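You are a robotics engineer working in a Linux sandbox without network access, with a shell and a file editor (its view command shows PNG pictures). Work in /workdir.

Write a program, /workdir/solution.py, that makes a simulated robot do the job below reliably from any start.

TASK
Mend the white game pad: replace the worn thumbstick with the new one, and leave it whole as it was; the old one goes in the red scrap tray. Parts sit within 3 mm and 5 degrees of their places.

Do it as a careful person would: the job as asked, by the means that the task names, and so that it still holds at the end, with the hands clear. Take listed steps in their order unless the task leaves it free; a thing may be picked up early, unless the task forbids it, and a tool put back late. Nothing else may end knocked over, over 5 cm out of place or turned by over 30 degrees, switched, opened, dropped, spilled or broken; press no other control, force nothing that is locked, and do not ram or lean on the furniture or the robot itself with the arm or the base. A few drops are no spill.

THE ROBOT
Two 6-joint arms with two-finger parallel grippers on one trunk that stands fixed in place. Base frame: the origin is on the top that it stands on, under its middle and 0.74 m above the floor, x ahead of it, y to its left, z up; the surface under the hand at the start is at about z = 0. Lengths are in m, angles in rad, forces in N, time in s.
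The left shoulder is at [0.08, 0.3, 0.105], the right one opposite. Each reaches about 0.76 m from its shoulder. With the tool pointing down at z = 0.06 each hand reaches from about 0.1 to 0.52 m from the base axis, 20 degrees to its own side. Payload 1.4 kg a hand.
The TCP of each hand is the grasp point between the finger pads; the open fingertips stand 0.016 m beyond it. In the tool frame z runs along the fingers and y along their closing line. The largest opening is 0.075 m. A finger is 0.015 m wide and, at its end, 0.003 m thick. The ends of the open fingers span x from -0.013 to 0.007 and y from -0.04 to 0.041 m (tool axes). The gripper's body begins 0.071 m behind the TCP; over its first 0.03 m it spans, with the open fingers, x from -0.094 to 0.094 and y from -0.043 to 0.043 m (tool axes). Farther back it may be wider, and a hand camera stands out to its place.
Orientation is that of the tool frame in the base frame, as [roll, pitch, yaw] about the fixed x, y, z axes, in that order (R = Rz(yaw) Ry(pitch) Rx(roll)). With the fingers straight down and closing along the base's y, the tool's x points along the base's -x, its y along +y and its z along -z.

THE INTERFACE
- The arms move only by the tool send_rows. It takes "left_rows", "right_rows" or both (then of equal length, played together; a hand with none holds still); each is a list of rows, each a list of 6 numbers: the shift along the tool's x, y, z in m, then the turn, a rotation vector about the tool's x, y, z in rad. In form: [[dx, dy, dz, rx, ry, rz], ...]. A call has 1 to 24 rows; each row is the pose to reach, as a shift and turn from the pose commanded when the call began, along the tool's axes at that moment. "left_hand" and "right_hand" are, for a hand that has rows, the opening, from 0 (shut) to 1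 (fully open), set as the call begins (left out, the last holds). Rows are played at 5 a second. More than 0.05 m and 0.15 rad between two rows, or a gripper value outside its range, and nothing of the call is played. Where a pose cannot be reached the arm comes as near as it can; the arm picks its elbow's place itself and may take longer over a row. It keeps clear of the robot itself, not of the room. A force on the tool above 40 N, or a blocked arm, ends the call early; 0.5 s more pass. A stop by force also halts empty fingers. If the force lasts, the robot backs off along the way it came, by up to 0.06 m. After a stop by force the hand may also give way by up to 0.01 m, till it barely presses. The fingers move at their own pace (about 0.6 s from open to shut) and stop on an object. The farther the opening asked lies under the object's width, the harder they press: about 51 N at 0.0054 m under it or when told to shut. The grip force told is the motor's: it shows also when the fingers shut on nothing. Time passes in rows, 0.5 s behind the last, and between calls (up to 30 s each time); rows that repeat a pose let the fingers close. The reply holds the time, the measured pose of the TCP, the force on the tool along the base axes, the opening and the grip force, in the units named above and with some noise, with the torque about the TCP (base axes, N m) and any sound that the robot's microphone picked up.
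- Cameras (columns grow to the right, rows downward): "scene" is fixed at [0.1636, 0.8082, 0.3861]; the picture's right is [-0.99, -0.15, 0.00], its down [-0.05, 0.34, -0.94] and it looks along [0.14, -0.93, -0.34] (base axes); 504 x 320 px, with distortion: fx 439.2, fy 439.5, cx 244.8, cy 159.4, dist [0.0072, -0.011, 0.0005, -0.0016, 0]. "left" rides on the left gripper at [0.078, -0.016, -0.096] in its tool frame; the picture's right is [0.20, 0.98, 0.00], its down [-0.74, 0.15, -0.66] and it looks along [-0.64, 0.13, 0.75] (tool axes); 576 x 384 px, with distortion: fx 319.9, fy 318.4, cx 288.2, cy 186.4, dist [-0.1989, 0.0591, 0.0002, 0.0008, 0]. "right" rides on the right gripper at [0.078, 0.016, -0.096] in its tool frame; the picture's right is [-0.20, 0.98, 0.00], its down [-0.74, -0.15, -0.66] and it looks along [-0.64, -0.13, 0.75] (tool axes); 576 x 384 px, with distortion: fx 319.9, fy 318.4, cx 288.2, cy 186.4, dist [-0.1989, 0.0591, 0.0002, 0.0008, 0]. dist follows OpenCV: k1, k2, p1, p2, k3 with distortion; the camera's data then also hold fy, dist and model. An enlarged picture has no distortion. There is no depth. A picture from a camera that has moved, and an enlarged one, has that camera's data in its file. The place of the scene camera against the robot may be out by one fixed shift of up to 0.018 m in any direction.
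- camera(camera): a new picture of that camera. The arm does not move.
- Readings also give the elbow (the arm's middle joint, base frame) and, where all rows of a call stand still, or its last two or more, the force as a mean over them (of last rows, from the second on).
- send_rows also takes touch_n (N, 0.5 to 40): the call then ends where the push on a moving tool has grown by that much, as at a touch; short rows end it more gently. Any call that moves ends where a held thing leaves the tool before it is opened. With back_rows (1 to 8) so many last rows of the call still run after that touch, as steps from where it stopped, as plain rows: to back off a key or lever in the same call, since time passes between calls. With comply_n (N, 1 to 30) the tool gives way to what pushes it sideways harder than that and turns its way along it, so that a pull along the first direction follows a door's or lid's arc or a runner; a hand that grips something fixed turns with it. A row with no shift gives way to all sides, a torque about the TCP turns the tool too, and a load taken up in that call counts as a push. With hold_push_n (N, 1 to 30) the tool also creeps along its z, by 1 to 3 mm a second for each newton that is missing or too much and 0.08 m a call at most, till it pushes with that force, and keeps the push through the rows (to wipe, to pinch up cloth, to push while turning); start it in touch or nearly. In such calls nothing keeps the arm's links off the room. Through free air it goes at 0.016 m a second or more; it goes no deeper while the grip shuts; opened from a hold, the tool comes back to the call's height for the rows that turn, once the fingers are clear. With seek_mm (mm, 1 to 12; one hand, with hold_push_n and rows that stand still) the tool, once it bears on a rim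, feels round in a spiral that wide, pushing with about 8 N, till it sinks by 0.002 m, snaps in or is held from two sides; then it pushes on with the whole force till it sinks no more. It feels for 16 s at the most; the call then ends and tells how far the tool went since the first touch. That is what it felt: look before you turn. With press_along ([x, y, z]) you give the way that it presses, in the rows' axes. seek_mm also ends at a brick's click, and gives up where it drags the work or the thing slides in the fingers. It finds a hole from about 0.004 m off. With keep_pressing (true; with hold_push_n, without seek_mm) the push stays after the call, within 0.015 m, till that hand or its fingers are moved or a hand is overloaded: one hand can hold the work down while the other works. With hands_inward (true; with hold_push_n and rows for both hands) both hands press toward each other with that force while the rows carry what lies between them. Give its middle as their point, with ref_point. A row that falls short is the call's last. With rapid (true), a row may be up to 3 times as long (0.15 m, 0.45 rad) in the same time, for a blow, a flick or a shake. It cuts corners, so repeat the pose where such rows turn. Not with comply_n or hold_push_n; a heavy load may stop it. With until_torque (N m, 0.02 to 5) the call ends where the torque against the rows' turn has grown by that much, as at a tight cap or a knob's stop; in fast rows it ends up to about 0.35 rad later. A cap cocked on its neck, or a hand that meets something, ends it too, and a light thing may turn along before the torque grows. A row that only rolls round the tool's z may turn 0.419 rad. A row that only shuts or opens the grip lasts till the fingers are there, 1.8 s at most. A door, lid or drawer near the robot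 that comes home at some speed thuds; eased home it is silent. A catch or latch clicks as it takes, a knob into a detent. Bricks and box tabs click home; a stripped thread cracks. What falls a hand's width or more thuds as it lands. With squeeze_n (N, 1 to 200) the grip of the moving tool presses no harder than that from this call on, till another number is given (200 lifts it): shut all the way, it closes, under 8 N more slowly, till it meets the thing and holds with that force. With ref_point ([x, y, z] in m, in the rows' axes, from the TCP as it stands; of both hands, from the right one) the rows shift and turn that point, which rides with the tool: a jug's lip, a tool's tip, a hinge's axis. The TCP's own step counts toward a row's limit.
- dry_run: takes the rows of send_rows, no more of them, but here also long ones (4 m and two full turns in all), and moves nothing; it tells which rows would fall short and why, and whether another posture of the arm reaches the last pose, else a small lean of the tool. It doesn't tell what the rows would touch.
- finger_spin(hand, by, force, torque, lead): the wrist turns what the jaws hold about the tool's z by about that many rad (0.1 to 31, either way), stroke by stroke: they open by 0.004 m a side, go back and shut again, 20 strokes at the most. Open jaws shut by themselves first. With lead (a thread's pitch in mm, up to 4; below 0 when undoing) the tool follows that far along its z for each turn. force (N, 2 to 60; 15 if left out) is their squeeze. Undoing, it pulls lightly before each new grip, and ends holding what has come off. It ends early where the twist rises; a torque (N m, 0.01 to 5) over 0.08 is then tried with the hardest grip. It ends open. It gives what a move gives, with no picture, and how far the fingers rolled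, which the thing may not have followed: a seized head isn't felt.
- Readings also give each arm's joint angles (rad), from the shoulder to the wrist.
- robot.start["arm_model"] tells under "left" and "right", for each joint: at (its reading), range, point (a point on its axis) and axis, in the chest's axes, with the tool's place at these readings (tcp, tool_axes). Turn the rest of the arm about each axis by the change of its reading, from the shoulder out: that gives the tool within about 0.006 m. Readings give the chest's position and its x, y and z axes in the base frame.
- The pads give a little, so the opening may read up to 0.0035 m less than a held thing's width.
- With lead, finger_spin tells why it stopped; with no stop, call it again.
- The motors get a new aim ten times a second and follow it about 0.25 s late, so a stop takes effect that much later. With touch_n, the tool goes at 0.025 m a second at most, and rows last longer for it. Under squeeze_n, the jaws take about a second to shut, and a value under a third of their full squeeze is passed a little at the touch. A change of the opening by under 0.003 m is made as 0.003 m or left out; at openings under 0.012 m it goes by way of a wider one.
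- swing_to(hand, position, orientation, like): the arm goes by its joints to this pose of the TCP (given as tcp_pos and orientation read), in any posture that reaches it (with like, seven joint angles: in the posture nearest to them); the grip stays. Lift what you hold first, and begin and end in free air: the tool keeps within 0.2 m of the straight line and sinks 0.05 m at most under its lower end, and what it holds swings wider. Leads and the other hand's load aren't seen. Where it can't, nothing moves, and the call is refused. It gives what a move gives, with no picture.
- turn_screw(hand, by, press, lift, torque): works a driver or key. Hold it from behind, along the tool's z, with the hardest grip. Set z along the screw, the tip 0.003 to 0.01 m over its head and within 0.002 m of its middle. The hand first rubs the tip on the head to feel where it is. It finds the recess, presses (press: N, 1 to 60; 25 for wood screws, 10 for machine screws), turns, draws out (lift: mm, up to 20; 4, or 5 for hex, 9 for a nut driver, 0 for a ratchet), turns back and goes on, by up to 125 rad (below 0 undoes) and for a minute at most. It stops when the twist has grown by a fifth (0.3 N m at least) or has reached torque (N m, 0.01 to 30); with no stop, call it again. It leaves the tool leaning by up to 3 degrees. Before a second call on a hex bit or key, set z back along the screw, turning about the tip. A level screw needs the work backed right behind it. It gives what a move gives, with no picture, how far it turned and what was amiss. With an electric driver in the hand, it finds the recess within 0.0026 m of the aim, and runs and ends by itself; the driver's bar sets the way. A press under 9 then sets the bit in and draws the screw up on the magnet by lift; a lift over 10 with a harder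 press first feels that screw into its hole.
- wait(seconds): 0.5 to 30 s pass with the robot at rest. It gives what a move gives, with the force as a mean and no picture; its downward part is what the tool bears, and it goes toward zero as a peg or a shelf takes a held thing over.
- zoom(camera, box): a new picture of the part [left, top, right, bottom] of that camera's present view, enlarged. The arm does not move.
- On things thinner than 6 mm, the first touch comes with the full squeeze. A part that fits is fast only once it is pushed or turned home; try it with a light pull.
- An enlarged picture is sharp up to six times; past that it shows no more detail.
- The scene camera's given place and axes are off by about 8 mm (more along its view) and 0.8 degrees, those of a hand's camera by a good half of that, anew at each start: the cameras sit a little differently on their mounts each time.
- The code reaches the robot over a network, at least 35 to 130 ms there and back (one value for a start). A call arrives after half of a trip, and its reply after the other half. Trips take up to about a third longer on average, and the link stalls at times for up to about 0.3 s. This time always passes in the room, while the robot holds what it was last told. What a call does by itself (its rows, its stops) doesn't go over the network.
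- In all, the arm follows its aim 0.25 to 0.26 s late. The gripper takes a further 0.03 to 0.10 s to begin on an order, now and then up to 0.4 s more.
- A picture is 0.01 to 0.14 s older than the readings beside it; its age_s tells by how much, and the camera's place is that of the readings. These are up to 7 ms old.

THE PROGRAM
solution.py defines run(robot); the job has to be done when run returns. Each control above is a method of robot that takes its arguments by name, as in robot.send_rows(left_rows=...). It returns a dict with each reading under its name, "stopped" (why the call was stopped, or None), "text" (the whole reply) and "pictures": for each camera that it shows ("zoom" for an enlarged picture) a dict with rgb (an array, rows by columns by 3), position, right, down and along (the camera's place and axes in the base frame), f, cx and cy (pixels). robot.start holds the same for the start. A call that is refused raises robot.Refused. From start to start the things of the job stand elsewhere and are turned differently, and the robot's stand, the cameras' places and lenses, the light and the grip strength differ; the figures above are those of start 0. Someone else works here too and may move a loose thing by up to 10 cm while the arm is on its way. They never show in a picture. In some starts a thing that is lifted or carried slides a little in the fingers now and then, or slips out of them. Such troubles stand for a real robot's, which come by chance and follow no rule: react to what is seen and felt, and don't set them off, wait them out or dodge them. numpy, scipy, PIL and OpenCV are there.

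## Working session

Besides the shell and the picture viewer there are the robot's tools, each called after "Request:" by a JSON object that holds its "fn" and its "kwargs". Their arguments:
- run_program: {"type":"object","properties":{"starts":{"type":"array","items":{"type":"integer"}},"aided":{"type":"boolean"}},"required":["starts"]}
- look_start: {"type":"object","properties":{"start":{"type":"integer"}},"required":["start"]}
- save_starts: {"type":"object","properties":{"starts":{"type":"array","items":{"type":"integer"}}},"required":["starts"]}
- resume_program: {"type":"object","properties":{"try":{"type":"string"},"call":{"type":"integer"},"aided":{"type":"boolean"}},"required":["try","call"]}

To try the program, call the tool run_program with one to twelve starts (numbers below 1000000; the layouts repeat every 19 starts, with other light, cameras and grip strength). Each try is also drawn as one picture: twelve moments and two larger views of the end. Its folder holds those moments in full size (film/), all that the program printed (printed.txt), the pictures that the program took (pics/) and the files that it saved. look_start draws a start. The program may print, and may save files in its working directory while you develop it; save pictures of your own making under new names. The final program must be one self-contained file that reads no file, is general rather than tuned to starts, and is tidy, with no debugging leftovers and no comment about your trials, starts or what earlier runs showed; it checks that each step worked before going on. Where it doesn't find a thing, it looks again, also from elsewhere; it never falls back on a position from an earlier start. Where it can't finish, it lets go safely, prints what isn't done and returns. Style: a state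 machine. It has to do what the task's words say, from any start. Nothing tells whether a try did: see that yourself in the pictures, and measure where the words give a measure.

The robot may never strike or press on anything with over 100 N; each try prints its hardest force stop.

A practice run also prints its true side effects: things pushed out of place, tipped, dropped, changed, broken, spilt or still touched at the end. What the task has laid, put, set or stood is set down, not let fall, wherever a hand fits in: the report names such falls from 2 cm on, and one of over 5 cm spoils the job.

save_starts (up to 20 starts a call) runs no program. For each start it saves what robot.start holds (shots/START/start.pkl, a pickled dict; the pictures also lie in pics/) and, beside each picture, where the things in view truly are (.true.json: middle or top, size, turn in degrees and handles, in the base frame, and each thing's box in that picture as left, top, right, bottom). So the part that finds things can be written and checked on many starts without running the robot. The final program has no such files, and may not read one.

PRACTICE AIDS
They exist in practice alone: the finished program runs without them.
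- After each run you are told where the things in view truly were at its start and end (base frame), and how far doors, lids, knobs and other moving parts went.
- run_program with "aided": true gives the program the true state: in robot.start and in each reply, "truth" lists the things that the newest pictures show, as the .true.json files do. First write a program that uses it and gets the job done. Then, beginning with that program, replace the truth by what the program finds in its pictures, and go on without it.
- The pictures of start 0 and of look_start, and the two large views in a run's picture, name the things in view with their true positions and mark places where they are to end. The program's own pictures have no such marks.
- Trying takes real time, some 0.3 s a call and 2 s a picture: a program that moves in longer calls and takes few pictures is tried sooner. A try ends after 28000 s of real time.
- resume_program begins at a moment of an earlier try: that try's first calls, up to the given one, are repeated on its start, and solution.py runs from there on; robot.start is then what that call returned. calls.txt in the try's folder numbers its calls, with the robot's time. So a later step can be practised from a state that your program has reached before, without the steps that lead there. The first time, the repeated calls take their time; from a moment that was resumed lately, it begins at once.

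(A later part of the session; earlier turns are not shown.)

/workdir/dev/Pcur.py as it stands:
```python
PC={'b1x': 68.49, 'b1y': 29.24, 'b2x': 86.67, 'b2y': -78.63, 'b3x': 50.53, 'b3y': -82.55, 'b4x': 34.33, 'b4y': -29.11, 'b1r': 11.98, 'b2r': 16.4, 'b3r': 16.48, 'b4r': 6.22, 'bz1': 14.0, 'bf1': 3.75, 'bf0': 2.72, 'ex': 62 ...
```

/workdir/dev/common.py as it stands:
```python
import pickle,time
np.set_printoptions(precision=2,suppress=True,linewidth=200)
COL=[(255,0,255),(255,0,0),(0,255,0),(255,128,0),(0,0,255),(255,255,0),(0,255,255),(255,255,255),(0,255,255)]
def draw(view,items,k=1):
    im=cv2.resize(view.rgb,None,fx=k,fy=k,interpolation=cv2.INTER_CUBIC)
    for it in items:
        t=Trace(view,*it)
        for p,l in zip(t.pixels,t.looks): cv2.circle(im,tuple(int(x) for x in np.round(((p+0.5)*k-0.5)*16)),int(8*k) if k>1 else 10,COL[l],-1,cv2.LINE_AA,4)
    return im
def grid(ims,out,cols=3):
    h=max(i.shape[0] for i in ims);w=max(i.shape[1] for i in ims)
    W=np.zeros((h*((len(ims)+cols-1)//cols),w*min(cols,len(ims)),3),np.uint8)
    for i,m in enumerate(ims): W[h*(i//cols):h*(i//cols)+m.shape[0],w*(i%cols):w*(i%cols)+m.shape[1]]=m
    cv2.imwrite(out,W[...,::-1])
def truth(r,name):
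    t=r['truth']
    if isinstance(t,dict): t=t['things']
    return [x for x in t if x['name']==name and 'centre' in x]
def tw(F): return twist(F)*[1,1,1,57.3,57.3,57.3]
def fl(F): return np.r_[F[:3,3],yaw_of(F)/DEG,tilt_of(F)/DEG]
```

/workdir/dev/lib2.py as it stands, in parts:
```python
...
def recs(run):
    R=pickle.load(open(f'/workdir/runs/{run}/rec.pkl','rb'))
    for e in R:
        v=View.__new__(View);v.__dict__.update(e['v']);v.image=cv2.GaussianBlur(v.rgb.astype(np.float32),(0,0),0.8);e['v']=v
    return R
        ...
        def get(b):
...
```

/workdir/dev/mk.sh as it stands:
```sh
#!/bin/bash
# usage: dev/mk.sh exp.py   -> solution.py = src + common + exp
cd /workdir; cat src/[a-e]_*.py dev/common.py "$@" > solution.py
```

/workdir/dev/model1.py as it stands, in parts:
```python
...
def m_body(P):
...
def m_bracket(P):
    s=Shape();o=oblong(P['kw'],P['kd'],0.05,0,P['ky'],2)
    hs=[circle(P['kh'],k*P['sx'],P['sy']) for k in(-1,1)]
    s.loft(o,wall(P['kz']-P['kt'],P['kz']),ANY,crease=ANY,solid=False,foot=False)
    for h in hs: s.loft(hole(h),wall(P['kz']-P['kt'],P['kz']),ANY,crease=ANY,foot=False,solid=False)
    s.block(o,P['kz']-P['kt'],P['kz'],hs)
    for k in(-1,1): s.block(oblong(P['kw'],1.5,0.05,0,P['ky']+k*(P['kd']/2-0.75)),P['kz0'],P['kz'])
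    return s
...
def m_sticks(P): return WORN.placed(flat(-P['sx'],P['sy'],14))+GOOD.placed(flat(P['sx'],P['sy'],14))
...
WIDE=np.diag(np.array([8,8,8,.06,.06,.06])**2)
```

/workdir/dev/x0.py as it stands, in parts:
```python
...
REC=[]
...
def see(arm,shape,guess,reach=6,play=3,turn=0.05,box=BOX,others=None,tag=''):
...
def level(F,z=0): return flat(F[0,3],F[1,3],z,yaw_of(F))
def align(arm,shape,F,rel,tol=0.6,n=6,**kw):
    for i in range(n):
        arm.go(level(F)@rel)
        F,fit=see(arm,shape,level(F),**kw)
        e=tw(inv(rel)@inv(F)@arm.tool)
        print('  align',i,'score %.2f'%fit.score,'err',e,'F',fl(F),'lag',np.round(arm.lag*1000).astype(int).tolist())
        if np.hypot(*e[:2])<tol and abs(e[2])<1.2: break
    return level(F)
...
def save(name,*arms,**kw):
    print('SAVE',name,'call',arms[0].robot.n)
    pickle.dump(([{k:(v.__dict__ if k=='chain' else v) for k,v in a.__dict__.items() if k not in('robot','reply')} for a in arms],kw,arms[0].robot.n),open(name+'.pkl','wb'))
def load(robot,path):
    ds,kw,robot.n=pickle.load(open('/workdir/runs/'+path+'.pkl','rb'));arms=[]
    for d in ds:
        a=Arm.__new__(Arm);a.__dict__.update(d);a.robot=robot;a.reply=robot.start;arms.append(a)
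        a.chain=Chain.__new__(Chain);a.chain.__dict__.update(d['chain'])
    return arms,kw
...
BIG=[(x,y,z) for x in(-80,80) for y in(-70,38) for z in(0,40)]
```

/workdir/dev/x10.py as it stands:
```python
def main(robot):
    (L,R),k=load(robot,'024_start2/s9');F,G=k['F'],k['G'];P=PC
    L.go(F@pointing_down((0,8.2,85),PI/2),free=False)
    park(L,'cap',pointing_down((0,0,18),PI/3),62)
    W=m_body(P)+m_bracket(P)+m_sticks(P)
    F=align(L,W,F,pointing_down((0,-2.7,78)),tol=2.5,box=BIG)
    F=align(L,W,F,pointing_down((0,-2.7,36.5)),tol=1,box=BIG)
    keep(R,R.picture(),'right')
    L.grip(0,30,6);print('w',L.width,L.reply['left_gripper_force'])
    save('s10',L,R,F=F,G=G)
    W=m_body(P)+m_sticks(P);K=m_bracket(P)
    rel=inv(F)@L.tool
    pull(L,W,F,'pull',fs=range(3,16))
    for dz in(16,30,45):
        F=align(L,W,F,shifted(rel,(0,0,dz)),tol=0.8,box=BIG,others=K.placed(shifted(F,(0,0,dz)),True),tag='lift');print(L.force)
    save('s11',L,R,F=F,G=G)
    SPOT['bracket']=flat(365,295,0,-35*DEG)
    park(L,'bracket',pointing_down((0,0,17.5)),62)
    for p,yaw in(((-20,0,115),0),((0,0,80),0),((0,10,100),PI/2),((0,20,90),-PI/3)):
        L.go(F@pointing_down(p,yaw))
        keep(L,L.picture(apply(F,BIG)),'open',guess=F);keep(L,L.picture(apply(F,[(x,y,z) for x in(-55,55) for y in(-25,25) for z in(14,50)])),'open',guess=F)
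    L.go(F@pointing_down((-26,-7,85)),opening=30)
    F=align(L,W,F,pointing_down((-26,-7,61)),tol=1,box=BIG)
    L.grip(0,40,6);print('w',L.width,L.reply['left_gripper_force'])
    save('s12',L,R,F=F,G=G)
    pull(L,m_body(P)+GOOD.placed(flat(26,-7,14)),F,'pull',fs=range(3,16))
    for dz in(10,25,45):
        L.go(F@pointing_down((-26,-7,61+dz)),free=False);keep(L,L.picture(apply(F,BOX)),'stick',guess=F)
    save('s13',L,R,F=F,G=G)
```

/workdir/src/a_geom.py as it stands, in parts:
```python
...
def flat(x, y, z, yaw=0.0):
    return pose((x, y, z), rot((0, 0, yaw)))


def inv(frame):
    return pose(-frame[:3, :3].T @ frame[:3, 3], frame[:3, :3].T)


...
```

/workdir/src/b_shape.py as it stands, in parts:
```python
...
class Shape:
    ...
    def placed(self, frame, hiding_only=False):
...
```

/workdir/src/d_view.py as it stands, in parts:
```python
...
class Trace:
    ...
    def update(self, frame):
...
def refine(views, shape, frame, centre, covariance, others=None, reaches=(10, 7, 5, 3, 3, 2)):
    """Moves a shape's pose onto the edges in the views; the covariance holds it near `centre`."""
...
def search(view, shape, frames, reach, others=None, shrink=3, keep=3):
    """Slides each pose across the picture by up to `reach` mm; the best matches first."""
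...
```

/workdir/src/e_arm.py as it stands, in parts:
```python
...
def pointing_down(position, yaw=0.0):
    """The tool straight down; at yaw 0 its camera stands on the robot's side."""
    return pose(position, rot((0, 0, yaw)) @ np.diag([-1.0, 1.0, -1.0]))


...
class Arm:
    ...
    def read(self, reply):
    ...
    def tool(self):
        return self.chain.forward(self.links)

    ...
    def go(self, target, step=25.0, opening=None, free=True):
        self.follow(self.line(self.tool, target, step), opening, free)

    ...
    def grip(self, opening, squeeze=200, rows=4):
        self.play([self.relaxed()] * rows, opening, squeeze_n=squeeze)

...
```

View /workdir/dev/m.png

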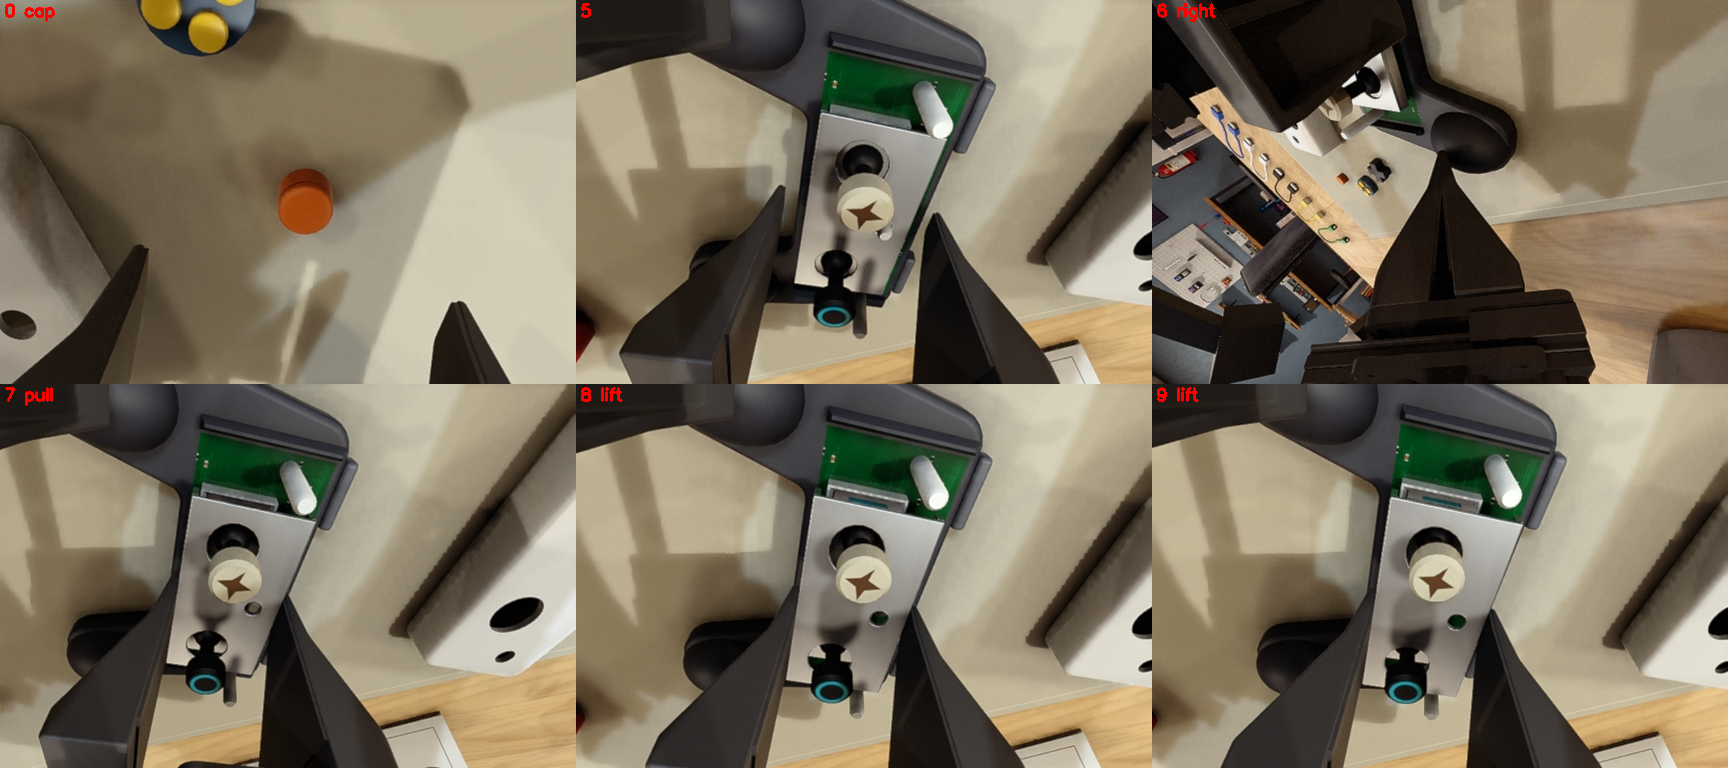

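```bash
cd /workdir && cat > dev/t15.py <<'E'
exec(open('dev/lib2.py').read());exec(open('dev/model1.py').read());exec(open('dev/Pcur.py').read())
R=recs(sys.argv[1]);P=PC;K=m_bracket(P);W=m_body(P)+m_sticks(P);ims=[]
F=None
for i in map(int,sys.argv[2:]):
    e=R[i];v=e['v']
    F=e.get('frame',F)
    if 'rel' not in dir(): rel=inv(e['tool'])@F
    f=refine([v],W,F,F,WIDE,K.placed(e['tool']@rel,True))
    g=e['tool']@rel
    k=refine([v],K,g,g,np.diag(np.array([2,2,2,.03,.06,.03])**2),W.placed(f.frame,True),reaches=(6,5,4,3,3,2))
    print(i,e['tag'],'%.2f %.2f'%(f.score,k.score),'bracket in pad',tw(inv(f.frame)@k.frame),'slip',tw(inv(g)@k.frame),'tool',tw(inv(pointing_down((0,0,0)))@inv(f.frame)@e['tool']))
    ims.append(draw(v,[(W,f.frame,K.placed(k.frame,True)),(K,k.frame,W.placed(f.frame,True))],2)[:,300:1000])
grid(ims[-2:],'dev/m.png',2)
E
python3 dev/t15.py 025_start2 5 7 8 9
```

```text
5  0.63 0.81 bracket in pad [ 0.14 -0.17 -0.19 -0.04 -0.09 -0.12] slip [ 0.16 -0.12 -0.2  -0.14 -0.1  -0.12] tool [  0.89  -2.67 -35.99  -0.16   0.06  -0.07]
7 pull 0.67 0.78 bracket in pad [ 0.09 -0.29  6.05 -0.22 -0.11 -0.26] slip [ 0.18  0.05  0.18 -0.11  0.25 -0.14] tool [  1.19  -2.83 -41.85   0.06  -0.3    0.06]
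8 lift 0.69 0.58 bracket in pad [-0.72 -1.25 14.12  0.18 -1.63 -0.12] slip [-1.49  0.3   0.28  0.25 -1.26 -0.02] tool [  0.33  -4.07 -49.83   0.02  -0.31   0.04]
9 lift 0.67 0.73 bracket in pad [-0.03 -0.4  12.87 -0.56 -0.86 -0.1 ] slip [-0.72 -0.1  -2.9  -0.41 -0.67 -0.03] tool [  0.31  -2.76 -51.76   0.09  -0.13   0.01]
```

```bash
cd /workdir && cat >> dev/x0.py <<'E'
INH=np.diag(np.array([2,1,2,.02,.06,.02])**2)
def both(L,W,F,K,held,box=BIG,tag=''):
    """held = part in tool"""
    F,fit=see(L,W,level(F),box=box,others=K.placed(L.tool@held,True),tag=tag)
    v=REC[-1]['v'];v.camera=L.tool@L.mount;g=L.tool@held;oth=W.placed(F,True)
    k=max((refine([v],K,s,g,INH,oth,reaches=(8,6,4,3,3,2)) for s in [g]+search(v,K,[g],5,oth)),key=lambda f:f.score)
    REC[-1].update(F=F,part=k.frame)
    print('  ',tag,'%.2f %.2f'%(fit.score,k.score),'slip',tw(inv(g)@k.frame),'part in pad',tw(inv(F)@k.frame),'F',L.force,[x for x in L.reply['text'].split('\n') if 'hear' in x])
    return F,inv(L.tool)@k.frame
def servo(L,W,F,K,held,goal,tol=0.7,n=6,**kw):
    for i in range(n):
        L.go(level(F)@goal@inv(held),free=False)
        F,held=both(L,W,F,K,held,**kw)
        e=tw(inv(goal)@inv(F)@L.tool@held)
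        if np.hypot(*e[:2])<tol and abs(e[2])<1.5: break
    return F,held
E
python3 - <<'E'
s=open('/workdir/dev/x10.py').read()
b=s.index("    save('s11'")
s='''def main(robot):
    (L,R),k=load(robot,'025_start2/s10');F,G=k['F'],k['G'];P=PC
    L.grip(58)
    W=m_body(P)+m_bracket(P)+m_sticks(P)
    F=align(L,W,F,pointing_down((0,-2.7,34)),tol=1,box=BIG)
    L.grip(0,45,6);print('w',L.width,L.reply['left_gripper_force'])
    W=m_body(P)+m_sticks(P);K=m_bracket(P)
    held=inv(L.tool)@F
    for dz in(0,8,16,30,45):
        F,held=servo(L,W,F,K,held,flat(0,0,dz),tag='lift%d'%dz)
'''+s[b:]
open('/workdir/dev/x10.py','w').write(s)
E
dev/mk.sh dev/x0.py dev/model1.py dev/Pcur.py dev/x10.py
```

```text
(no output)
```

Request:
{"fn": "resume_program", "kwargs": {"try": "025_start2", "call": 236}}

```text
start 2: the program ran to its end; ended at 389 s after 101 calls; force stops 0; side effects: gamepad body is still touched; gamepad worn is still touched; picture: runs/026_start2/film.png
truly, at the start (base frame, m): game pad body middle [0.354, 0.169, 0.029], turned -81.0 degrees; thumbstick middle [0.225, -0.095, 0.027], turned -90.0 degrees; thumbstick middle [0.373, 0.146, 0.041], turned -81.0 degrees; stick bracket middle [0.374, 0.172, 0.029], turned -81.0 degrees; face plate middle [0.376, 0.172, 0.033], turned -81.0 degrees; direction cross middle [0.377, 0.224, 0.051], turned -81.0 degrees; button disc middle [0.393, 0.123, 0.052], turned -81.0 degrees; worn thumbstick middle [0.365, 0.197, 0.041], turned -81.0 degrees; red scrap tray middle [0.305, -0.19, 0.019], turned -90.0 degrees; beige work mat middle [0.305, 0.065, 0.003], turned -90.0 degrees; white usb plug middle [0.386, 0.55, 0.006], turned -180.0 degrees; white usb plug middle [0.424, 0.55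, 0.006], turned 180.0 degrees; black video plug middle [0.349, 0.55, 0.006], turned 180.0 degrees; blue usb plug middle [0.461, 0.55, 0.006], turned -180.0 degrees; blue usb plug middle [0.499, 0.55, 0.006], turned 180.0 degrees; game pad leaflet middle [0.619, -0.033, 0.133], turned -83.0 degrees
truly, at the end (base frame, m): game pad body middle [0.3, 0.046, 0.029], turned -34.0 degrees; thumbstick middle [0.225, -0.095, 0.027], turned -90.0 degrees; thumbstick middle [0.33, 0.045, 0.041], turned -34.0 degrees; stick bracket middle [0.355, 0.288, 0.01], turned -35.0 degrees; lock cap middle [0.259, 0.277, 0.01], turned -64.0 degrees; face plate middle [0.354, 0.2, 0.019], turned -34.0 degrees; direction cross middle [0.243, 0.182, 0.011], turned -34.0 degrees; button disc middle [0.236, 0.232, 0.011], turned -34.0 degrees; worn thumbstick middle [0.288, 0.073, 0.086], turned -34.0 degrees; beige work mat middle [0.305, 0.065, 0.003], turned -90.0 degrees; red scrap tray middle [0.305, -0.19, 0.019], turned -90.0 degrees; game pad leaflet middle [0.619, -0.033, 0.133], turned -83.0 degrees
 -0.88 28.27  0.2   0.52 -0.22] F [ 6.1 -3.3 -1.2] []
   lift30 0.66 0.76 slip [ 0.04  0.07 -0.03  0.16  0.    0.01] part in pad [-1.14 -0.17 28.17  0.31  0.48 -0.11] F [ 5.8 -5.1  0.4] []
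   lift45 0.62 0.73 slip [-0.2  -0.03  0.09  0.14 -0.35 -0.23] part in pad [ 0.52 -0.81 44.54 -0.02 -0.16 -0.36] F [-0.9 -0.6 -4.2] []
   lift45 0.62 0.71 slip [ 0.03  0.01  0.    0.07 -0.02 -0.03] part in pad [ 0.7  -0.16 44.85  0.19 -0.22 -0.23] F [-2.6  2.4 -2.8] []
   lift45 0.62 0.72 slip [ 0.    0.01 -0.01  0.01  0.01  0.01] part in pad [ 0.7  -0.41 45.05  0.2  -0.22  0.11] F [-6.2  5.8 -2.2] []
   lift45 0.64 0.73 slip [-0.03 -0.08  0.02 -0.21  0.12  0.08] part in pad [-0.88 -1.06 44.35 -0.22  0.4   0.2 ] F [-4.3  2.8 -0.8] []
   lift45 0.63 0.73 slip [-0.03  0.02 -0.    0.05 -0.05 -0.04] part in pad [-0.45 -0.66 43.95 -0.15  0.18  0.12] F [ 6.3 -4.5  0.1] []
   lift45 0.61 0.73 slip [ 0.04  0.01 -0.01  0.09 -0.06 -0.07] part in pad [ 2.18 -0.1  45.93  0.23 -0.44  0.05] F [ 2.  -2.  -2.8] []
SAVE s11 call 290
park bracket [ 0.12 -1.08 -0.26  0.26  0.12  0.02] [ 2.5 -1.7  8.3]
  align 0 score 0.65 err [ 1.02  1.28  0.98  0.14  0.23 -0.05] F [320.72  68.96  -0.   -34.78   0.  ] lag [[-4, -30, -26, -22, -11, -18], [7, 23, 11, 28, 14, 17]]
  align 1 score 0.64 err [-1.36 -1.29 -1.26 -0.04 -0.29 -0.46] F [320.63  68.95  -0.   -34.84   0.01] lag [[-4, -30, -23, -22, -11, -18], [6, 23, 11, 27, 14, 12]]
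  align 2 score 0.64 err [-0.85 -0.64 -0.91 -0.01 -0.28  0.16] F [320.69  68.64   0.   -34.84   0.  ] lag [[-6, -30, -23, -22, -11, -18], [6, 23, 14, 27, 14, 12]]
  align 3 score 0.65 err [ 0.57 -0.    1.05 -0.12  0.28  0.08] F [320.78  68.79   0.02 -34.82   0.  ] lag [[-6, -30, -23, -22, -11, -18], [6, 22, 14, 27, 14, 12]]
w 15.7 32.3
SAVE s12 call 321
3 tool [ 0.41 -0.62  0.18  0.05  0.05  0.13] F [-0.2  0.2 -1.5] w 15.7 []
4 tool [ 0.22 -0.9   0.1   0.04 -0.02  0.15] F [ 1.8 -1.2 -2. ] w 15.7 []
5 tool [ 0.29 -0.87  0.03  0.04 -0.03  0.15] F [ 1.8 -0.4 -2.8] w 15.7 []
6 tool [ 0.58 -0.07 -0.38 -0.03  0.03 -0.01] F [ 0.2 -0.4 -2.4] w 15.7 []
7 tool [ 0.94 -0.41 -0.61  0.03  0.16  0.13] F [ 0.6 -0.5 -2.4] w 15.7 []
8 tool [ 1.4  -0.57 -1.64  0.02  0.04  0.14] F [ 1.7 -0.1 -2.3] w 15.7 []
9 tool [ 1.48 -0.65 -1.84  0.02  0.04  0.15] F [ 1.  -0.9 -3.4] w 15.7 []
10 tool [ 1.29 -0.56 -3.84  0.01  0.04  0.14] F [ 0.7 -0.4 -3.6] w 15.7 []
11 tool [ 2.74  0.51 -6.04  0.02  0.4  -0.05] F [ 1.2 -0.6 -4.7] w 15.7 []
pad 0.66 [-1.13 -0.32 -0.83 -0.16  0.56  0.09]
SAVE s13 call 337
```

```bash
cd /workdir && ls && ls dev src runs && wc -l src/* dev/x0.py dev/common.py dev/model1.py && cat src/a_geom.py src/b_shape.py src/c_parts.py
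```

```text
dev
pics
runs
shots
solution.py
src
start0
dev:
P1.pkl
P2.pkl
PF.pkl
Pcur.py
base.py
common.py
e1.py
e2.py
e3.py
e4.py
e5.py
e6.py
id2.pkl
id3.pkl
layouts.py
lib.py
lib2.py
m.png
m2.png
mk.sh
model0.py
model1.py
mont.py
plot.py
rec.py
scenes0.png
scenes1.png
t1.py
t10.py
t11.py
t12.py
t13.py
t14.py
t15.py
t2.py
t3.py
t4.py
t5.py
t6.py
t7.py
t8.py
t9.py
views8.pkl
x0.py
x1.py
x10.py
x2.py
x3.py
x4.py
x5.py
x6.py
x7.py
x8.py
x9.py

runs:
002_start1
003_start8
004_start8
005_start0
006_start6
007_start0
008_start2
009_start0
009_start1
009_start14
009_start16
009_start7
009_start9
010_start2
011_start2
012_start2
013_start2
014_start0
015_start2
016_start2
017_start2
018_start2
019_start2
020_start2
021_start1
022_start2
023_start2
024_start2
025_start2
026_start2

src:
a_geom.py
b_shape.py
c_parts.py
d_view.py
e_arm.py
   69 src/a_geom.py
  149 src/b_shape.py
   75 src/c_parts.py
  178 src/d_view.py
  259 src/e_arm.py
  115 dev/x0.py
   20 dev/common.py
   30 dev/model1.py
  895 total
import cv2
import numpy as np
from scipy.spatial import ConvexHull
from scipy.spatial.transform import Rotation

# --------------------------------------------------------------------------
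# Geometry.  Lengths are in mm, angles in rad, poses are 4 x 4 matrices.
# --------------------------------------------------------------------------
PI = np.pi
DEG = PI / 180


def rot(vector):
    return cv2.Rodrigues(np.asarray(vector, float))[0]


def rotvec(matrix):
    return Rotation.from_matrix(matrix[:3, :3]).as_rotvec()


def pose(position=(0, 0, 0), rotation=None):
    result = np.eye(4)
    result[:3, 3] = position
    if rotation is not None:
        result[:3, :3] = rotation
    return result


def flat(x, y, z, yaw=0.0):
    return pose((x, y, z), rot((0, 0, yaw)))


def inv(frame):
    return pose(-frame[:3, :3].T @ frame[:3, 3], frame[:3, :3].T)


def apply(frame, points):
    return np.asarray(points, float) @ frame[:3, :3].T + frame[:3, 3]


def twist(frame):
    return np.r_[frame[:3, 3], rotvec(frame)]


def from_twist(values):
    return pose(values[:3], rot(values[3:6]))


def shifted(frame, shift):
    return pose(frame[:3, 3] + shift, frame[:3, :3])


def unit(vectors):
    vectors = np.asarray(vectors, float)
    return vectors / np.maximum(np.linalg.norm(vectors, axis=-1, keepdims=True), 1e-9)


def wrap(angle, period=2 * PI):
    return (angle + period / 2) % period - period / 2


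def yaw_of(frame):
    return np.arctan2(frame[1, 0] - frame[0, 1], frame[0, 0] + frame[1, 1])


def tilt_of(frame):
    return np.arccos(np.clip(frame[2, 2], -1, 1))


# --------------------------------------------------------------------------
# Edge models: outlines are lofted into solids whose contours can be drawn
# for any point of view.
# --------------------------------------------------------------------------
ANY, DARK, LIGHT, TEAL, YELLOW, BLUE, ORANGE, GREEN, RED = range(9)


def circle(radius, x=0.0, y=0.0, count=40):
    angles = np.arange(count) * 2 * PI / count
    normals = np.c_[np.cos(angles), np.sin(angles)]
    return normals * radius + (x, y), normals


def polygon(corners, radii, step=1.5):
    """Points and outward normals of a counter-clockwise polygon with round corners."""
    corners = np.asarray(corners, float)
    arcs = []
    for i, radius in enumerate(np.broadcast_to(radii, len(corners))):
        before = unit(corners[i] - corners[i - 1])
        after = unit(corners[(i + 1) % len(corners)] - corners[i])
        turn = np.arctan2(before[0] * after[1] - before[1] * after[0], before @ after)
        count = int(abs(turn) / 0.25) + 2
        angles = np.arctan2(-before[0], before[1]) + np.linspace(0, turn, count)
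        normals = np.c_[np.cos(angles), np.sin(angles)]
        first = corners[i] - before * radius * np.tan(abs(turn) / 2)
        arcs.append((first + np.sign(turn) * radius * (normals - normals[0]), normals))
    points, normals = [], []
    for (arc, arc_normals), (following, _) in zip(arcs, arcs[1:] + arcs[:1]):
        count = int(np.linalg.norm(following[0] - arc[-1]) / step + 0.37) + 2
        side = np.linspace(arc[-1], following[0], count)[1:-1]
        points += [arc, side]
        normals += [arc_normals, np.tile(arc_normals[-1], (len(side), 1))]
    return np.vstack(points), np.vstack(normals)


def oblong(width, depth, radius=0.05, x=0.0, y=0.0, step=1.5):
    corners = np.array([(1, -1), (1, 1), (-1, 1), (-1, -1)]) * (width / 2, depth / 2)
    return polygon(corners + (x, y), radius, step)


def hole(outline):
    return outline[0][::-1], -outline[1][::-1]


def wall(low, high, top=0.0, bottom=0.0):
    """Profile (inset, height) of an upright wall with rounded ends."""
    quarter = np.linspace(0, PI / 2, 6)
    start = [(bottom * (1 - np.sin(a)), low + bottom * (1 - np.cos(a))) for a in quarter]
    end = [(top * (1 - np.cos(a)), high - top * (1 - np.sin(a))) for a in quarter]
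    return (start if bottom else start[:1]) + (end if top else end[:1])


class Shape:
    """Candidate contour pieces of a rigid thing, and the blocks that hide what is behind."""

    # Columns of `edges`: middle, direction, both face normals, outward direction,
    # length, look as an outline, look as a crease (-1: none).
    def __init__(self):
        self.edges = np.zeros((0, 18))
        self.blocks = []

    def add(self, start, end, first, second, out, look, crease):
        start, end, first, second, out = (
            np.reshape(a, (-1, 3)) for a in np.broadcast_arrays(start, end, first, second, out))
        length = np.linalg.norm(end - start, axis=1)
        rows = np.c_[(start + end) / 2, unit(end - start), first, second, unit(out), length,
                     np.full(len(start), look), np.full(len(start), crease)]
        self.edges = np.vstack([self.edges, rows[length > 0.25]])

    def loft(self, outline, profile, look, crease=-1, foot=True, solid=True):
        points, normals = outline
        profile = np.asarray(profile, float)
        grid = np.array([np.c_[points - normals * inset, np.full(len(points), z)]
                         for inset, z in profile])
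        sides = unit(normals + np.roll(normals, -1, 0))
        slopes = unit(np.vstack([(-1, 0), np.diff(profile, axis=0), (1, 0)]))
        faces = np.array([np.c_[sides * rise, np.full(len(sides), run)] for run, rise in slopes])
        for j, ring in enumerate(grid):
            sharp = slopes[j] @ slopes[j + 1] < 0.85
            kind = (look if j == 0 and foot else crease if j else -1) if sharp else -1
            self.add(ring, np.roll(ring, -1, 0), faces[j], faces[j + 1],
                      faces[j] + faces[j + 1], look, kind)
            if j:
                previous = np.roll(faces[j], 1, 0)
                bent = np.sum(previous * faces[j], 1) < 0.99999
                count = int(np.linalg.norm(profile[j] - profile[j - 1]) / 1.5 + 0.37) + 2
                line = np.linspace(grid[j - 1][bent], ring[bent], count)
                self.add(line[:-1], line[1:], previous[bent], faces[j][bent],
                          previous[bent] + faces[j][bent], look, -1)
        if solid:
            self.block(outline, profile[0, 1], profile[-1, 1], shrink=0.3 + 0.5 * profile[-1, 0])

    def paint(self, outline, z, look, frame=np.eye(4)):
        """An edge between two colours on a flat face."""
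        points, normals = outline
        ring = apply(frame, np.c_[points, np.full(len(points), z)])
        out = np.c_[normals + np.roll(normals, -1, 0), np.zeros(len(points))] @ frame[:3, :3].T
        self.add(ring, np.roll(ring, -1, 0), frame[:3, 2], frame[:3, 2], out, look, look)

    def block(self, outline, low, high, holes=(), shrink=0.3):
        points = outline[0] - outline[1] * shrink
        corner, far = points.min(0) - 0.5, points.max(0) + 0.5
        mask = np.zeros(np.ceil((far - corner) * 5).astype(int)[::-1] + 1, np.uint8)
        for ring, value in [(points, 1)] + [(h[0] + h[1] * 0.3, 0) for h in holes]:
            cv2.fillPoly(mask, [np.round((ring - corner) * 5).astype(np.int32)], value)
        self.blocks.append((np.eye(4), np.r_[corner, low + 0.15], np.r_[far, high - 0.15], mask))

    def placed(self, frame, hiding_only=False):
        result = Shape()
        if not hiding_only:
            result.edges = self.edges.copy()
            result.edges[:, :3] = apply(frame, self.edges[:, :3])
            for k in (3, 6, 9, 12):
                result.edges[:, k:k + 3] = self.edges[:, k:k + 3] @ frame[:3, :3].T
        result.blocks = [(b[0] @ inv(frame),) + b[1:] for b in self.blocks]
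        return result

    def __add__(self, other):
        result = Shape()
        result.edges = np.vstack([self.edges, other.edges])
        result.blocks = self.blocks + other.blocks
        return result

    def hides(self, points, eye):
        """Which of the points cannot be seen from the eye."""
        hidden = np.zeros(len(points), bool)
        for into, low, high, mask in self.blocks:
            start = apply(into, points)
            way = apply(into, eye) - start
            way[np.abs(way) < 1e-9] = 1e-9
            a, b = (low - start) / way, (high - start) / way
            enter, leave = np.minimum(a, b).max(1).clip(0), np.maximum(a, b).min(1).clip(None, 1)
            hit = np.flatnonzero((leave > enter) & ~hidden)
            along = np.linspace(enter[hit], leave[hit], 14)[..., None]
            cells = np.round((start[hit, :2] + along * way[hit, :2] - low[:2]) * 5).astype(int)
            hidden[hit] = mask[cells[..., 1], cells[..., 0]].any(0)
        return hidden

    def contour(self, eye):
        """Indices and looks of the pieces that show as edges from the eye."""
        ray = unit(eye - self.edges[:, :3])
        first, second = (np.sum(ray * self.edges[:, k:k + 3], 1) for k in (6, 9))
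        outline = (first > 0) != (second > 0)
        crease = (np.minimum(first, second) > 0.06) & (self.edges[:, 17] >= 0)
        index = np.flatnonzero(outline | crease)
        index = index[~self.hides(self.edges[index, :3], eye)]
        return index, np.where(outline, self.edges[:, 16], self.edges[:, 17])[index].astype(int)


# --------------------------------------------------------------------------
# The parts, each with its origin in the middle of its underside.  The pad's
# frame lies on the mat under the face plate: x to the disc, y off the grips.
# --------------------------------------------------------------------------
STICK_PLACES = [(-26, -7.3), (26, -7.3)]
POST_PLACES = [(-51, 8.7), (51, 8.7)]


def plate_shape():
    shape = Shape()
    outline = oblong(131.3, 57.3, 4.8, step=2.5)
    shape.loft(outline, wall(0, 26, 2.5), ANY, solid=False)
    holes = [circle(10.65, *place) for place in STICK_PLACES]
    for ring in holes:
        shape.loft(hole(ring), wall(24, 26), LIGHT, crease=LIGHT, foot=False, solid=False)
    shape.block(outline, 24, 26, holes, shrink=2.8)
    shape.block(outline, 0, 24, [oblong(127, 53, 4)], shrink=0.4)
    for x in (-11, 11):
        shape.paint(oblong(9.2, 4.3, 0.3, x, 15.7, 1), 26.3, DARK)
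    return shape


def stick_shape(worn):
    shape = Shape()
    shape.loft(oblong(24, 24, step=1), wall(0, 10.3), ANY, crease=ANY)
    for k in range(4):
        side = pose(rotation=rot((0, 0, k * PI / 2)) @ rot((PI / 2, 0, 0)))
        shape.paint(oblong(13.7, 4.35, y=7.45, step=0.7), 12, TEAL, side)
    shape.loft(circle(7.45, count=32), wall(10.3, 12), DARK)
    shape.loft(circle(3, count=24), wall(16, 32.2), DARK, foot=False)
    shape.loft(circle(8.43), wall(32.2, 41.1, 1.75), ANY if worn else DARK, foot=False)
    if not worn:
        shape.paint(circle(6.42), 41.4, TEAL)
        shape.paint(hole(circle(4.5)), 41.4, TEAL)
    return shape


def disc_shape():
    shape = Shape()
    shape.loft(circle(11.8), wall(0, 9.3, 1.6), BLUE)
    for x, y in circle(6.92, count=4)[0]:
        shape.loft(circle(3.78, x, y, 20), wall(9.3, 10.4), YELLOW)
    return shape


def cross_shape():
    shape = Shape()
    arm = [(11.3, -3.75, 0), (11.3, 3.75, 0), (3.75, 3.75, 0)]
    corners = np.vstack([apply(flat(0, 0, 0, k * PI / 2), arm)[:, :2] for k in range(4)])
    shape.loft(polygon(corners, [0.4, 0.4, 0.05] * 4, 1), wall(0, 9.7, 0.4), DARK)
    return shape


def fingertip_shape(width):
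    """Those edges of the open fingers that stand out against the mat, in the tool's frame."""
    shape = Shape()
    for side in (-1, 1):
        mirror = np.array([1, side, 1])
        for start, end, faces, out, count in (
                ((6.25, 3.35, 13.3), (6.28, 5.3, 2.2), ((1, 0, 0), (-1, 0, 0)), (0, 1, 0), 12),
                ((6.5, 1.25, 16), (6.5, 2.35, 16), ((1, 0, 0), (-1, 0, 0)), (0, 0, 1), 4),
                ((3.9, 0, 16), (-3.7, 0, 16), ((0, -1, 0), (0, 0, 1)), (0, -1, 0.2), 8),
                ((-7.5, 0, 13.4), (-26.6, 0.27, -8.7), ((0, -1, 0), (-1, 0, 0)), (0, -1, 0), 12)):
            line = (np.linspace(start, end, count + 1) + (0, width / 2, 0)) * mirror
            shape.add(line[:-1], line[1:], faces[0] * mirror, faces[1] * mirror, out * mirror, DARK, -1)
    return shape


# Corners (x, y outwards from the inner face, z) of convex bodies that hold one finger.
FINGER_BODIES = [
    [(x, y, z) for z, xs, thick in ((16, (6.5, -5.5), 3), (0, (6.5, -19.5), 5.7), (-12, (10, -30), 8))
     for x in xs for y in (0, thick)],
    [(x, y, z) for z, xs, thick in ((-5, (8, -24), 6.5), (-60, (24, -70), 25)) for x in xs for y in (0, thick)]]
```

```bash
cd /workdir && cat src/d_view.py
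```

```text
# --------------------------------------------------------------------------
# Pictures, and fitting edge models to them.
# --------------------------------------------------------------------------
# How the colour changes from outside to inside of an edge, by look (R, G, B).
CONTRASTS = np.array([(0, 0, 0), (-.33, -.34, -.33), (.33, .34, .33), (-.9, .7, .6), (.6, .5, -1.),
                      (-1., -.2, .7), (.9, -.45, -.75), (-.5, .1, -.5), (.7, -.8, -.5)])


class View:
    """An enlarged (so undistorted) picture with its camera's pose in some frame."""

    def __init__(self, picture, camera, cover=()):
        self.rgb = picture["rgb"]
        self.image = cv2.GaussianBlur(self.rgb.astype(np.float32), (0, 0), 0.8)
        self.focal = float(picture["f"])
        self.centre = np.array([picture["cx"], picture["cy"]], float) - 0.5
        self.size = np.array(self.rgb.shape[1::-1])
        self.camera = camera
        self.cover = cover  # convex bodies in front, as planes in the camera's frame

    def project(self, local):
        return local[..., :2] / np.maximum(local[..., 2:], 1.0) * self.focal + self.centre

    def pixels(self, points):
        return self.project(apply(inv(self.camera), points))

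    def rays(self, pixels):
        pixels = np.asarray(pixels, float)
        local = np.concatenate([(pixels - self.centre) / self.focal, np.ones_like(pixels[..., :1])], -1)
        return unit(local @ self.camera[:3, :3].T)

    def on_level(self, pixels, z):
        rays = self.rays(pixels)
        return self.camera[:3, 3] + rays * (z - self.camera[2, 3]) / np.minimum(rays[..., 2:], -1e-3)

    def shows(self, local, margin=4):
        """Which points (camera frame) lie in the picture and not behind the fingers."""
        pixels = self.project(local)
        seen = ((pixels > margin) & (pixels < self.size - 1 - margin)).all(1) & (local[:, 2] > 20)
        for planes in self.cover:
            slope = local @ planes[:, :3].T
            limit = -planes[:, 3] / np.where(np.abs(slope) < 1e-9, 1e-9, slope)
            enter = np.where(slope < 0, limit, 0).max(1)
            leave = np.where(slope >= 0, limit, 1).min(1).clip(None, 1)
            seen &= enter >= leave
        return seen

    def sample(self, pixels, image=None):
        pixels = np.ascontiguousarray(pixels, np.float32)
        return cv2.remap(self.image if image is None else image, pixels, None, cv2.INTER_LINEAR,
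                         borderMode=cv2.BORDER_REPLICATE)


class Trace:
    """The contour of a shape as one view should show it."""

    def __init__(self, view, shape, frame, others=None):
        self.view = view
        eye = view.camera[:3, 3]
        index, looks = shape.contour(apply(inv(frame), eye))
        points = shape.edges[index, :3]
        keep = view.shows(apply(inv(view.camera) @ frame, points))
        if others is not None:
            keep &= ~others.hides(apply(frame, points), eye)
        self.index, self.looks = index[keep], looks[keep]
        self.edges = shape.edges[self.index]
        self.update(frame)

    def update(self, frame):
        into = inv(self.view.camera) @ frame
        points = self.edges[:, :3]
        self.local = apply(into, points)
        self.pixels = self.view.project(self.local)
        along = self.view.project(apply(into, points + 0.1 * self.edges[:, 3:6])) - self.pixels
        out = self.view.project(apply(into, points + 0.1 * self.edges[:, 12:15])) - self.pixels
        normals = unit(along[:, ::-1] * (1, -1))
        self.normals = normals * np.where(np.sum(normals * out, 1) < 0, -1, 1)[:, None]
        self.lengths = np.minimum(np.linalg.norm(along, axis=1) * 10 * self.edges[:, 15], 12)

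    def jacobian(self, frame):
        """Change of each piece's place along its normal with a twist in the shape's frame."""
        depth = self.local[:, 2:]
        gradient = np.c_[self.normals, -np.sum(self.normals * self.local[:, :2] / depth, 1)]
        gradient = (gradient * self.view.focal / depth) @ (inv(self.view.camera) @ frame)[:3, :3]
        return np.c_[gradient, np.cross(self.edges[:, :3], gradient)]

    def responses(self, reach):
        """Edge strength across each piece, raw and as a share of the brightness there."""
        steps = np.arange(-reach - 2, reach + 3)
        across = self.pixels[:, None] + self.normals[:, None] * steps[:, None]
        side = self.normals[:, None, ::-1] * (1.3, -1.3)
        colours = sum(self.view.sample(across + k * side) for k in (-1, 0, 1)) / 3
        change = (colours[:, :-2] - colours[:, 2:]) / 2
        raw = np.where((self.looks == ANY)[:, None], np.sqrt(np.mean(change ** 2, 2)),
                       np.einsum("nkc,nc->nk", change, CONTRASTS[self.looks]))
        return raw, raw / (colours[:, 1:-1].mean(2) + 45)

    def measure(self, reach):
        """Offset of the likeliest edge from each piece, and how clear that edge is (0 to 1)."""
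        raw, share = self.responses(reach)
        before, middle, after = raw[:, :-2], raw[:, 1:-1], raw[:, 2:]
        steps = np.arange(-reach, reach + 1)
        clear = np.tanh(np.maximum(share[:, 1:-1] - 0.006, 0) / 0.06)
        clear *= (middle >= before) & (middle > after)
        best = np.argmax(clear * np.exp(-0.7 * (steps / reach) ** 2), 1)
        pick = np.arange(len(best)), best
        bend = np.minimum(before[pick] - 2 * middle[pick] + after[pick], -1e-6)
        fine = np.clip((before[pick] - after[pick]) / (2 * bend), -0.5, 0.5)
        return steps[best] + fine, clear[pick]


class Fit:
    """A fitted pose, its covariance, and the share of the contour that the pictures bear out."""

    def __init__(self, frame, covariance, score=0.0, length=0.0):
        self.frame, self.covariance, self.score, self.length = frame, covariance, score, length


def refine(views, shape, frame, centre, covariance, others=None, reaches=(10, 7, 5, 3, 3, 2)):
    """Moves a shape's pose onto the edges in the views; the covariance holds it near `centre`."""
    prior = np.linalg.inv(covariance)
    for reach in reaches:
        traces = [t for t in (Trace(v, shape, frame, others) for v in views) if len(t.index)]
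        if sum(len(t.index) for t in traces) < 12:
            return Fit(frame, covariance)
        offsets, clear = np.hstack([t.measure(reach) for t in traces])
        slopes = np.vstack([t.jacobian(frame) for t in traces])
        lengths = np.hstack([t.lengths for t in traces])
        drift, step = twist(inv(centre) @ frame), np.zeros(6)
        for scale in (0.6, 0.45, 0.3, 0.3):
            error = (offsets - slopes @ step) / (scale * reach)
            weight = clear * lengths / 12 / (1 + error ** 2) ** 2 / max(0.3 * reach, 1.2) ** 2
            normal = slopes.T @ (slopes * weight[:, None]) + prior
            step = np.linalg.solve(normal, slopes.T @ (offsets * weight) - prior @ drift)
        frame = frame @ from_twist(step)
    support = np.minimum(clear * 2, 1) * np.exp(-((offsets - slopes @ step) / 1.3) ** 2)
    return Fit(frame, np.linalg.inv(normal), support @ lengths / lengths.sum(), lengths.sum())


def edge_maps(view, shrink):
    """Coarse edge strength along x and y for every look."""
    small = cv2.resize(view.image, None, fx=1 / shrink, fy=1 / shrink, interpolation=cv2.INTER_AREA)
    small = cv2.GaussianBlur(small, (0, 0), 0.7)
    level = small.mean(2, keepdims=True) + 45
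    slopes = [cv2.Sobel(small, cv2.CV_32F, *order, scale=-1 / 8) / level for order in ((1, 0), (0, 1))]
    contrasts = np.vstack([CONTRASTS[LIGHT], CONTRASTS[1:]]).astype(np.float32)
    maps = np.stack([s @ contrasts.T for s in slopes], -1)
    strength = np.linalg.norm(maps, axis=-1, keepdims=True) + 1e-6
    return maps / strength * np.tanh(np.maximum(strength - 0.008, 0) / 0.08)


def search(view, shape, frames, reach, others=None, shrink=3, keep=3):
    """Slides each pose across the picture by up to `reach` mm; the best matches first."""
    maps = edge_maps(view, shrink)
    rows, columns = maps.shape[:2]
    found = []
    for frame in frames:
        trace = Trace(view, shape, frame, others)
        if len(trace.index) < 12:
            continue
        total = np.cumsum(trace.lengths)
        pick = np.searchsorted(total, np.linspace(0, total[-1], 162)[1:-1])
        depth = np.median(trace.local[:, 2])
        span = int(np.clip(reach * view.focal / depth / shrink, 1, 70))
        cells = np.round((trace.pixels[pick] + 0.5) / shrink - 0.5).astype(int)
        score = np.zeros((2 * span + 1, 2 * span + 1), np.float32)
        for (u, v), normal, look in zip(cells, trace.normals[pick], trace.looks[pick]):
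            top, left = max(v - span, 0), max(u - span, 0)
            bottom, right = min(v + span + 1, rows), min(u + span + 1, columns)
            match = maps[top:bottom, left:right, look] @ normal.astype(np.float32)
            score[top - v + span:bottom - v + span, left - u + span:right - u + span] += (
                match * match if look == ANY else match * np.abs(match.clip(-0.5)))
        v, u = np.unravel_index(np.argmax(score), score.shape)
        slide = np.array([u - span, v - span, 0]) * shrink * depth / view.focal
        found.append((score[v, u] / len(pick), shifted(frame, view.camera[:3, :3] @ slide)))
    return [frame for _, frame in sorted(found, key=lambda item: -item[0])[:keep]]
```

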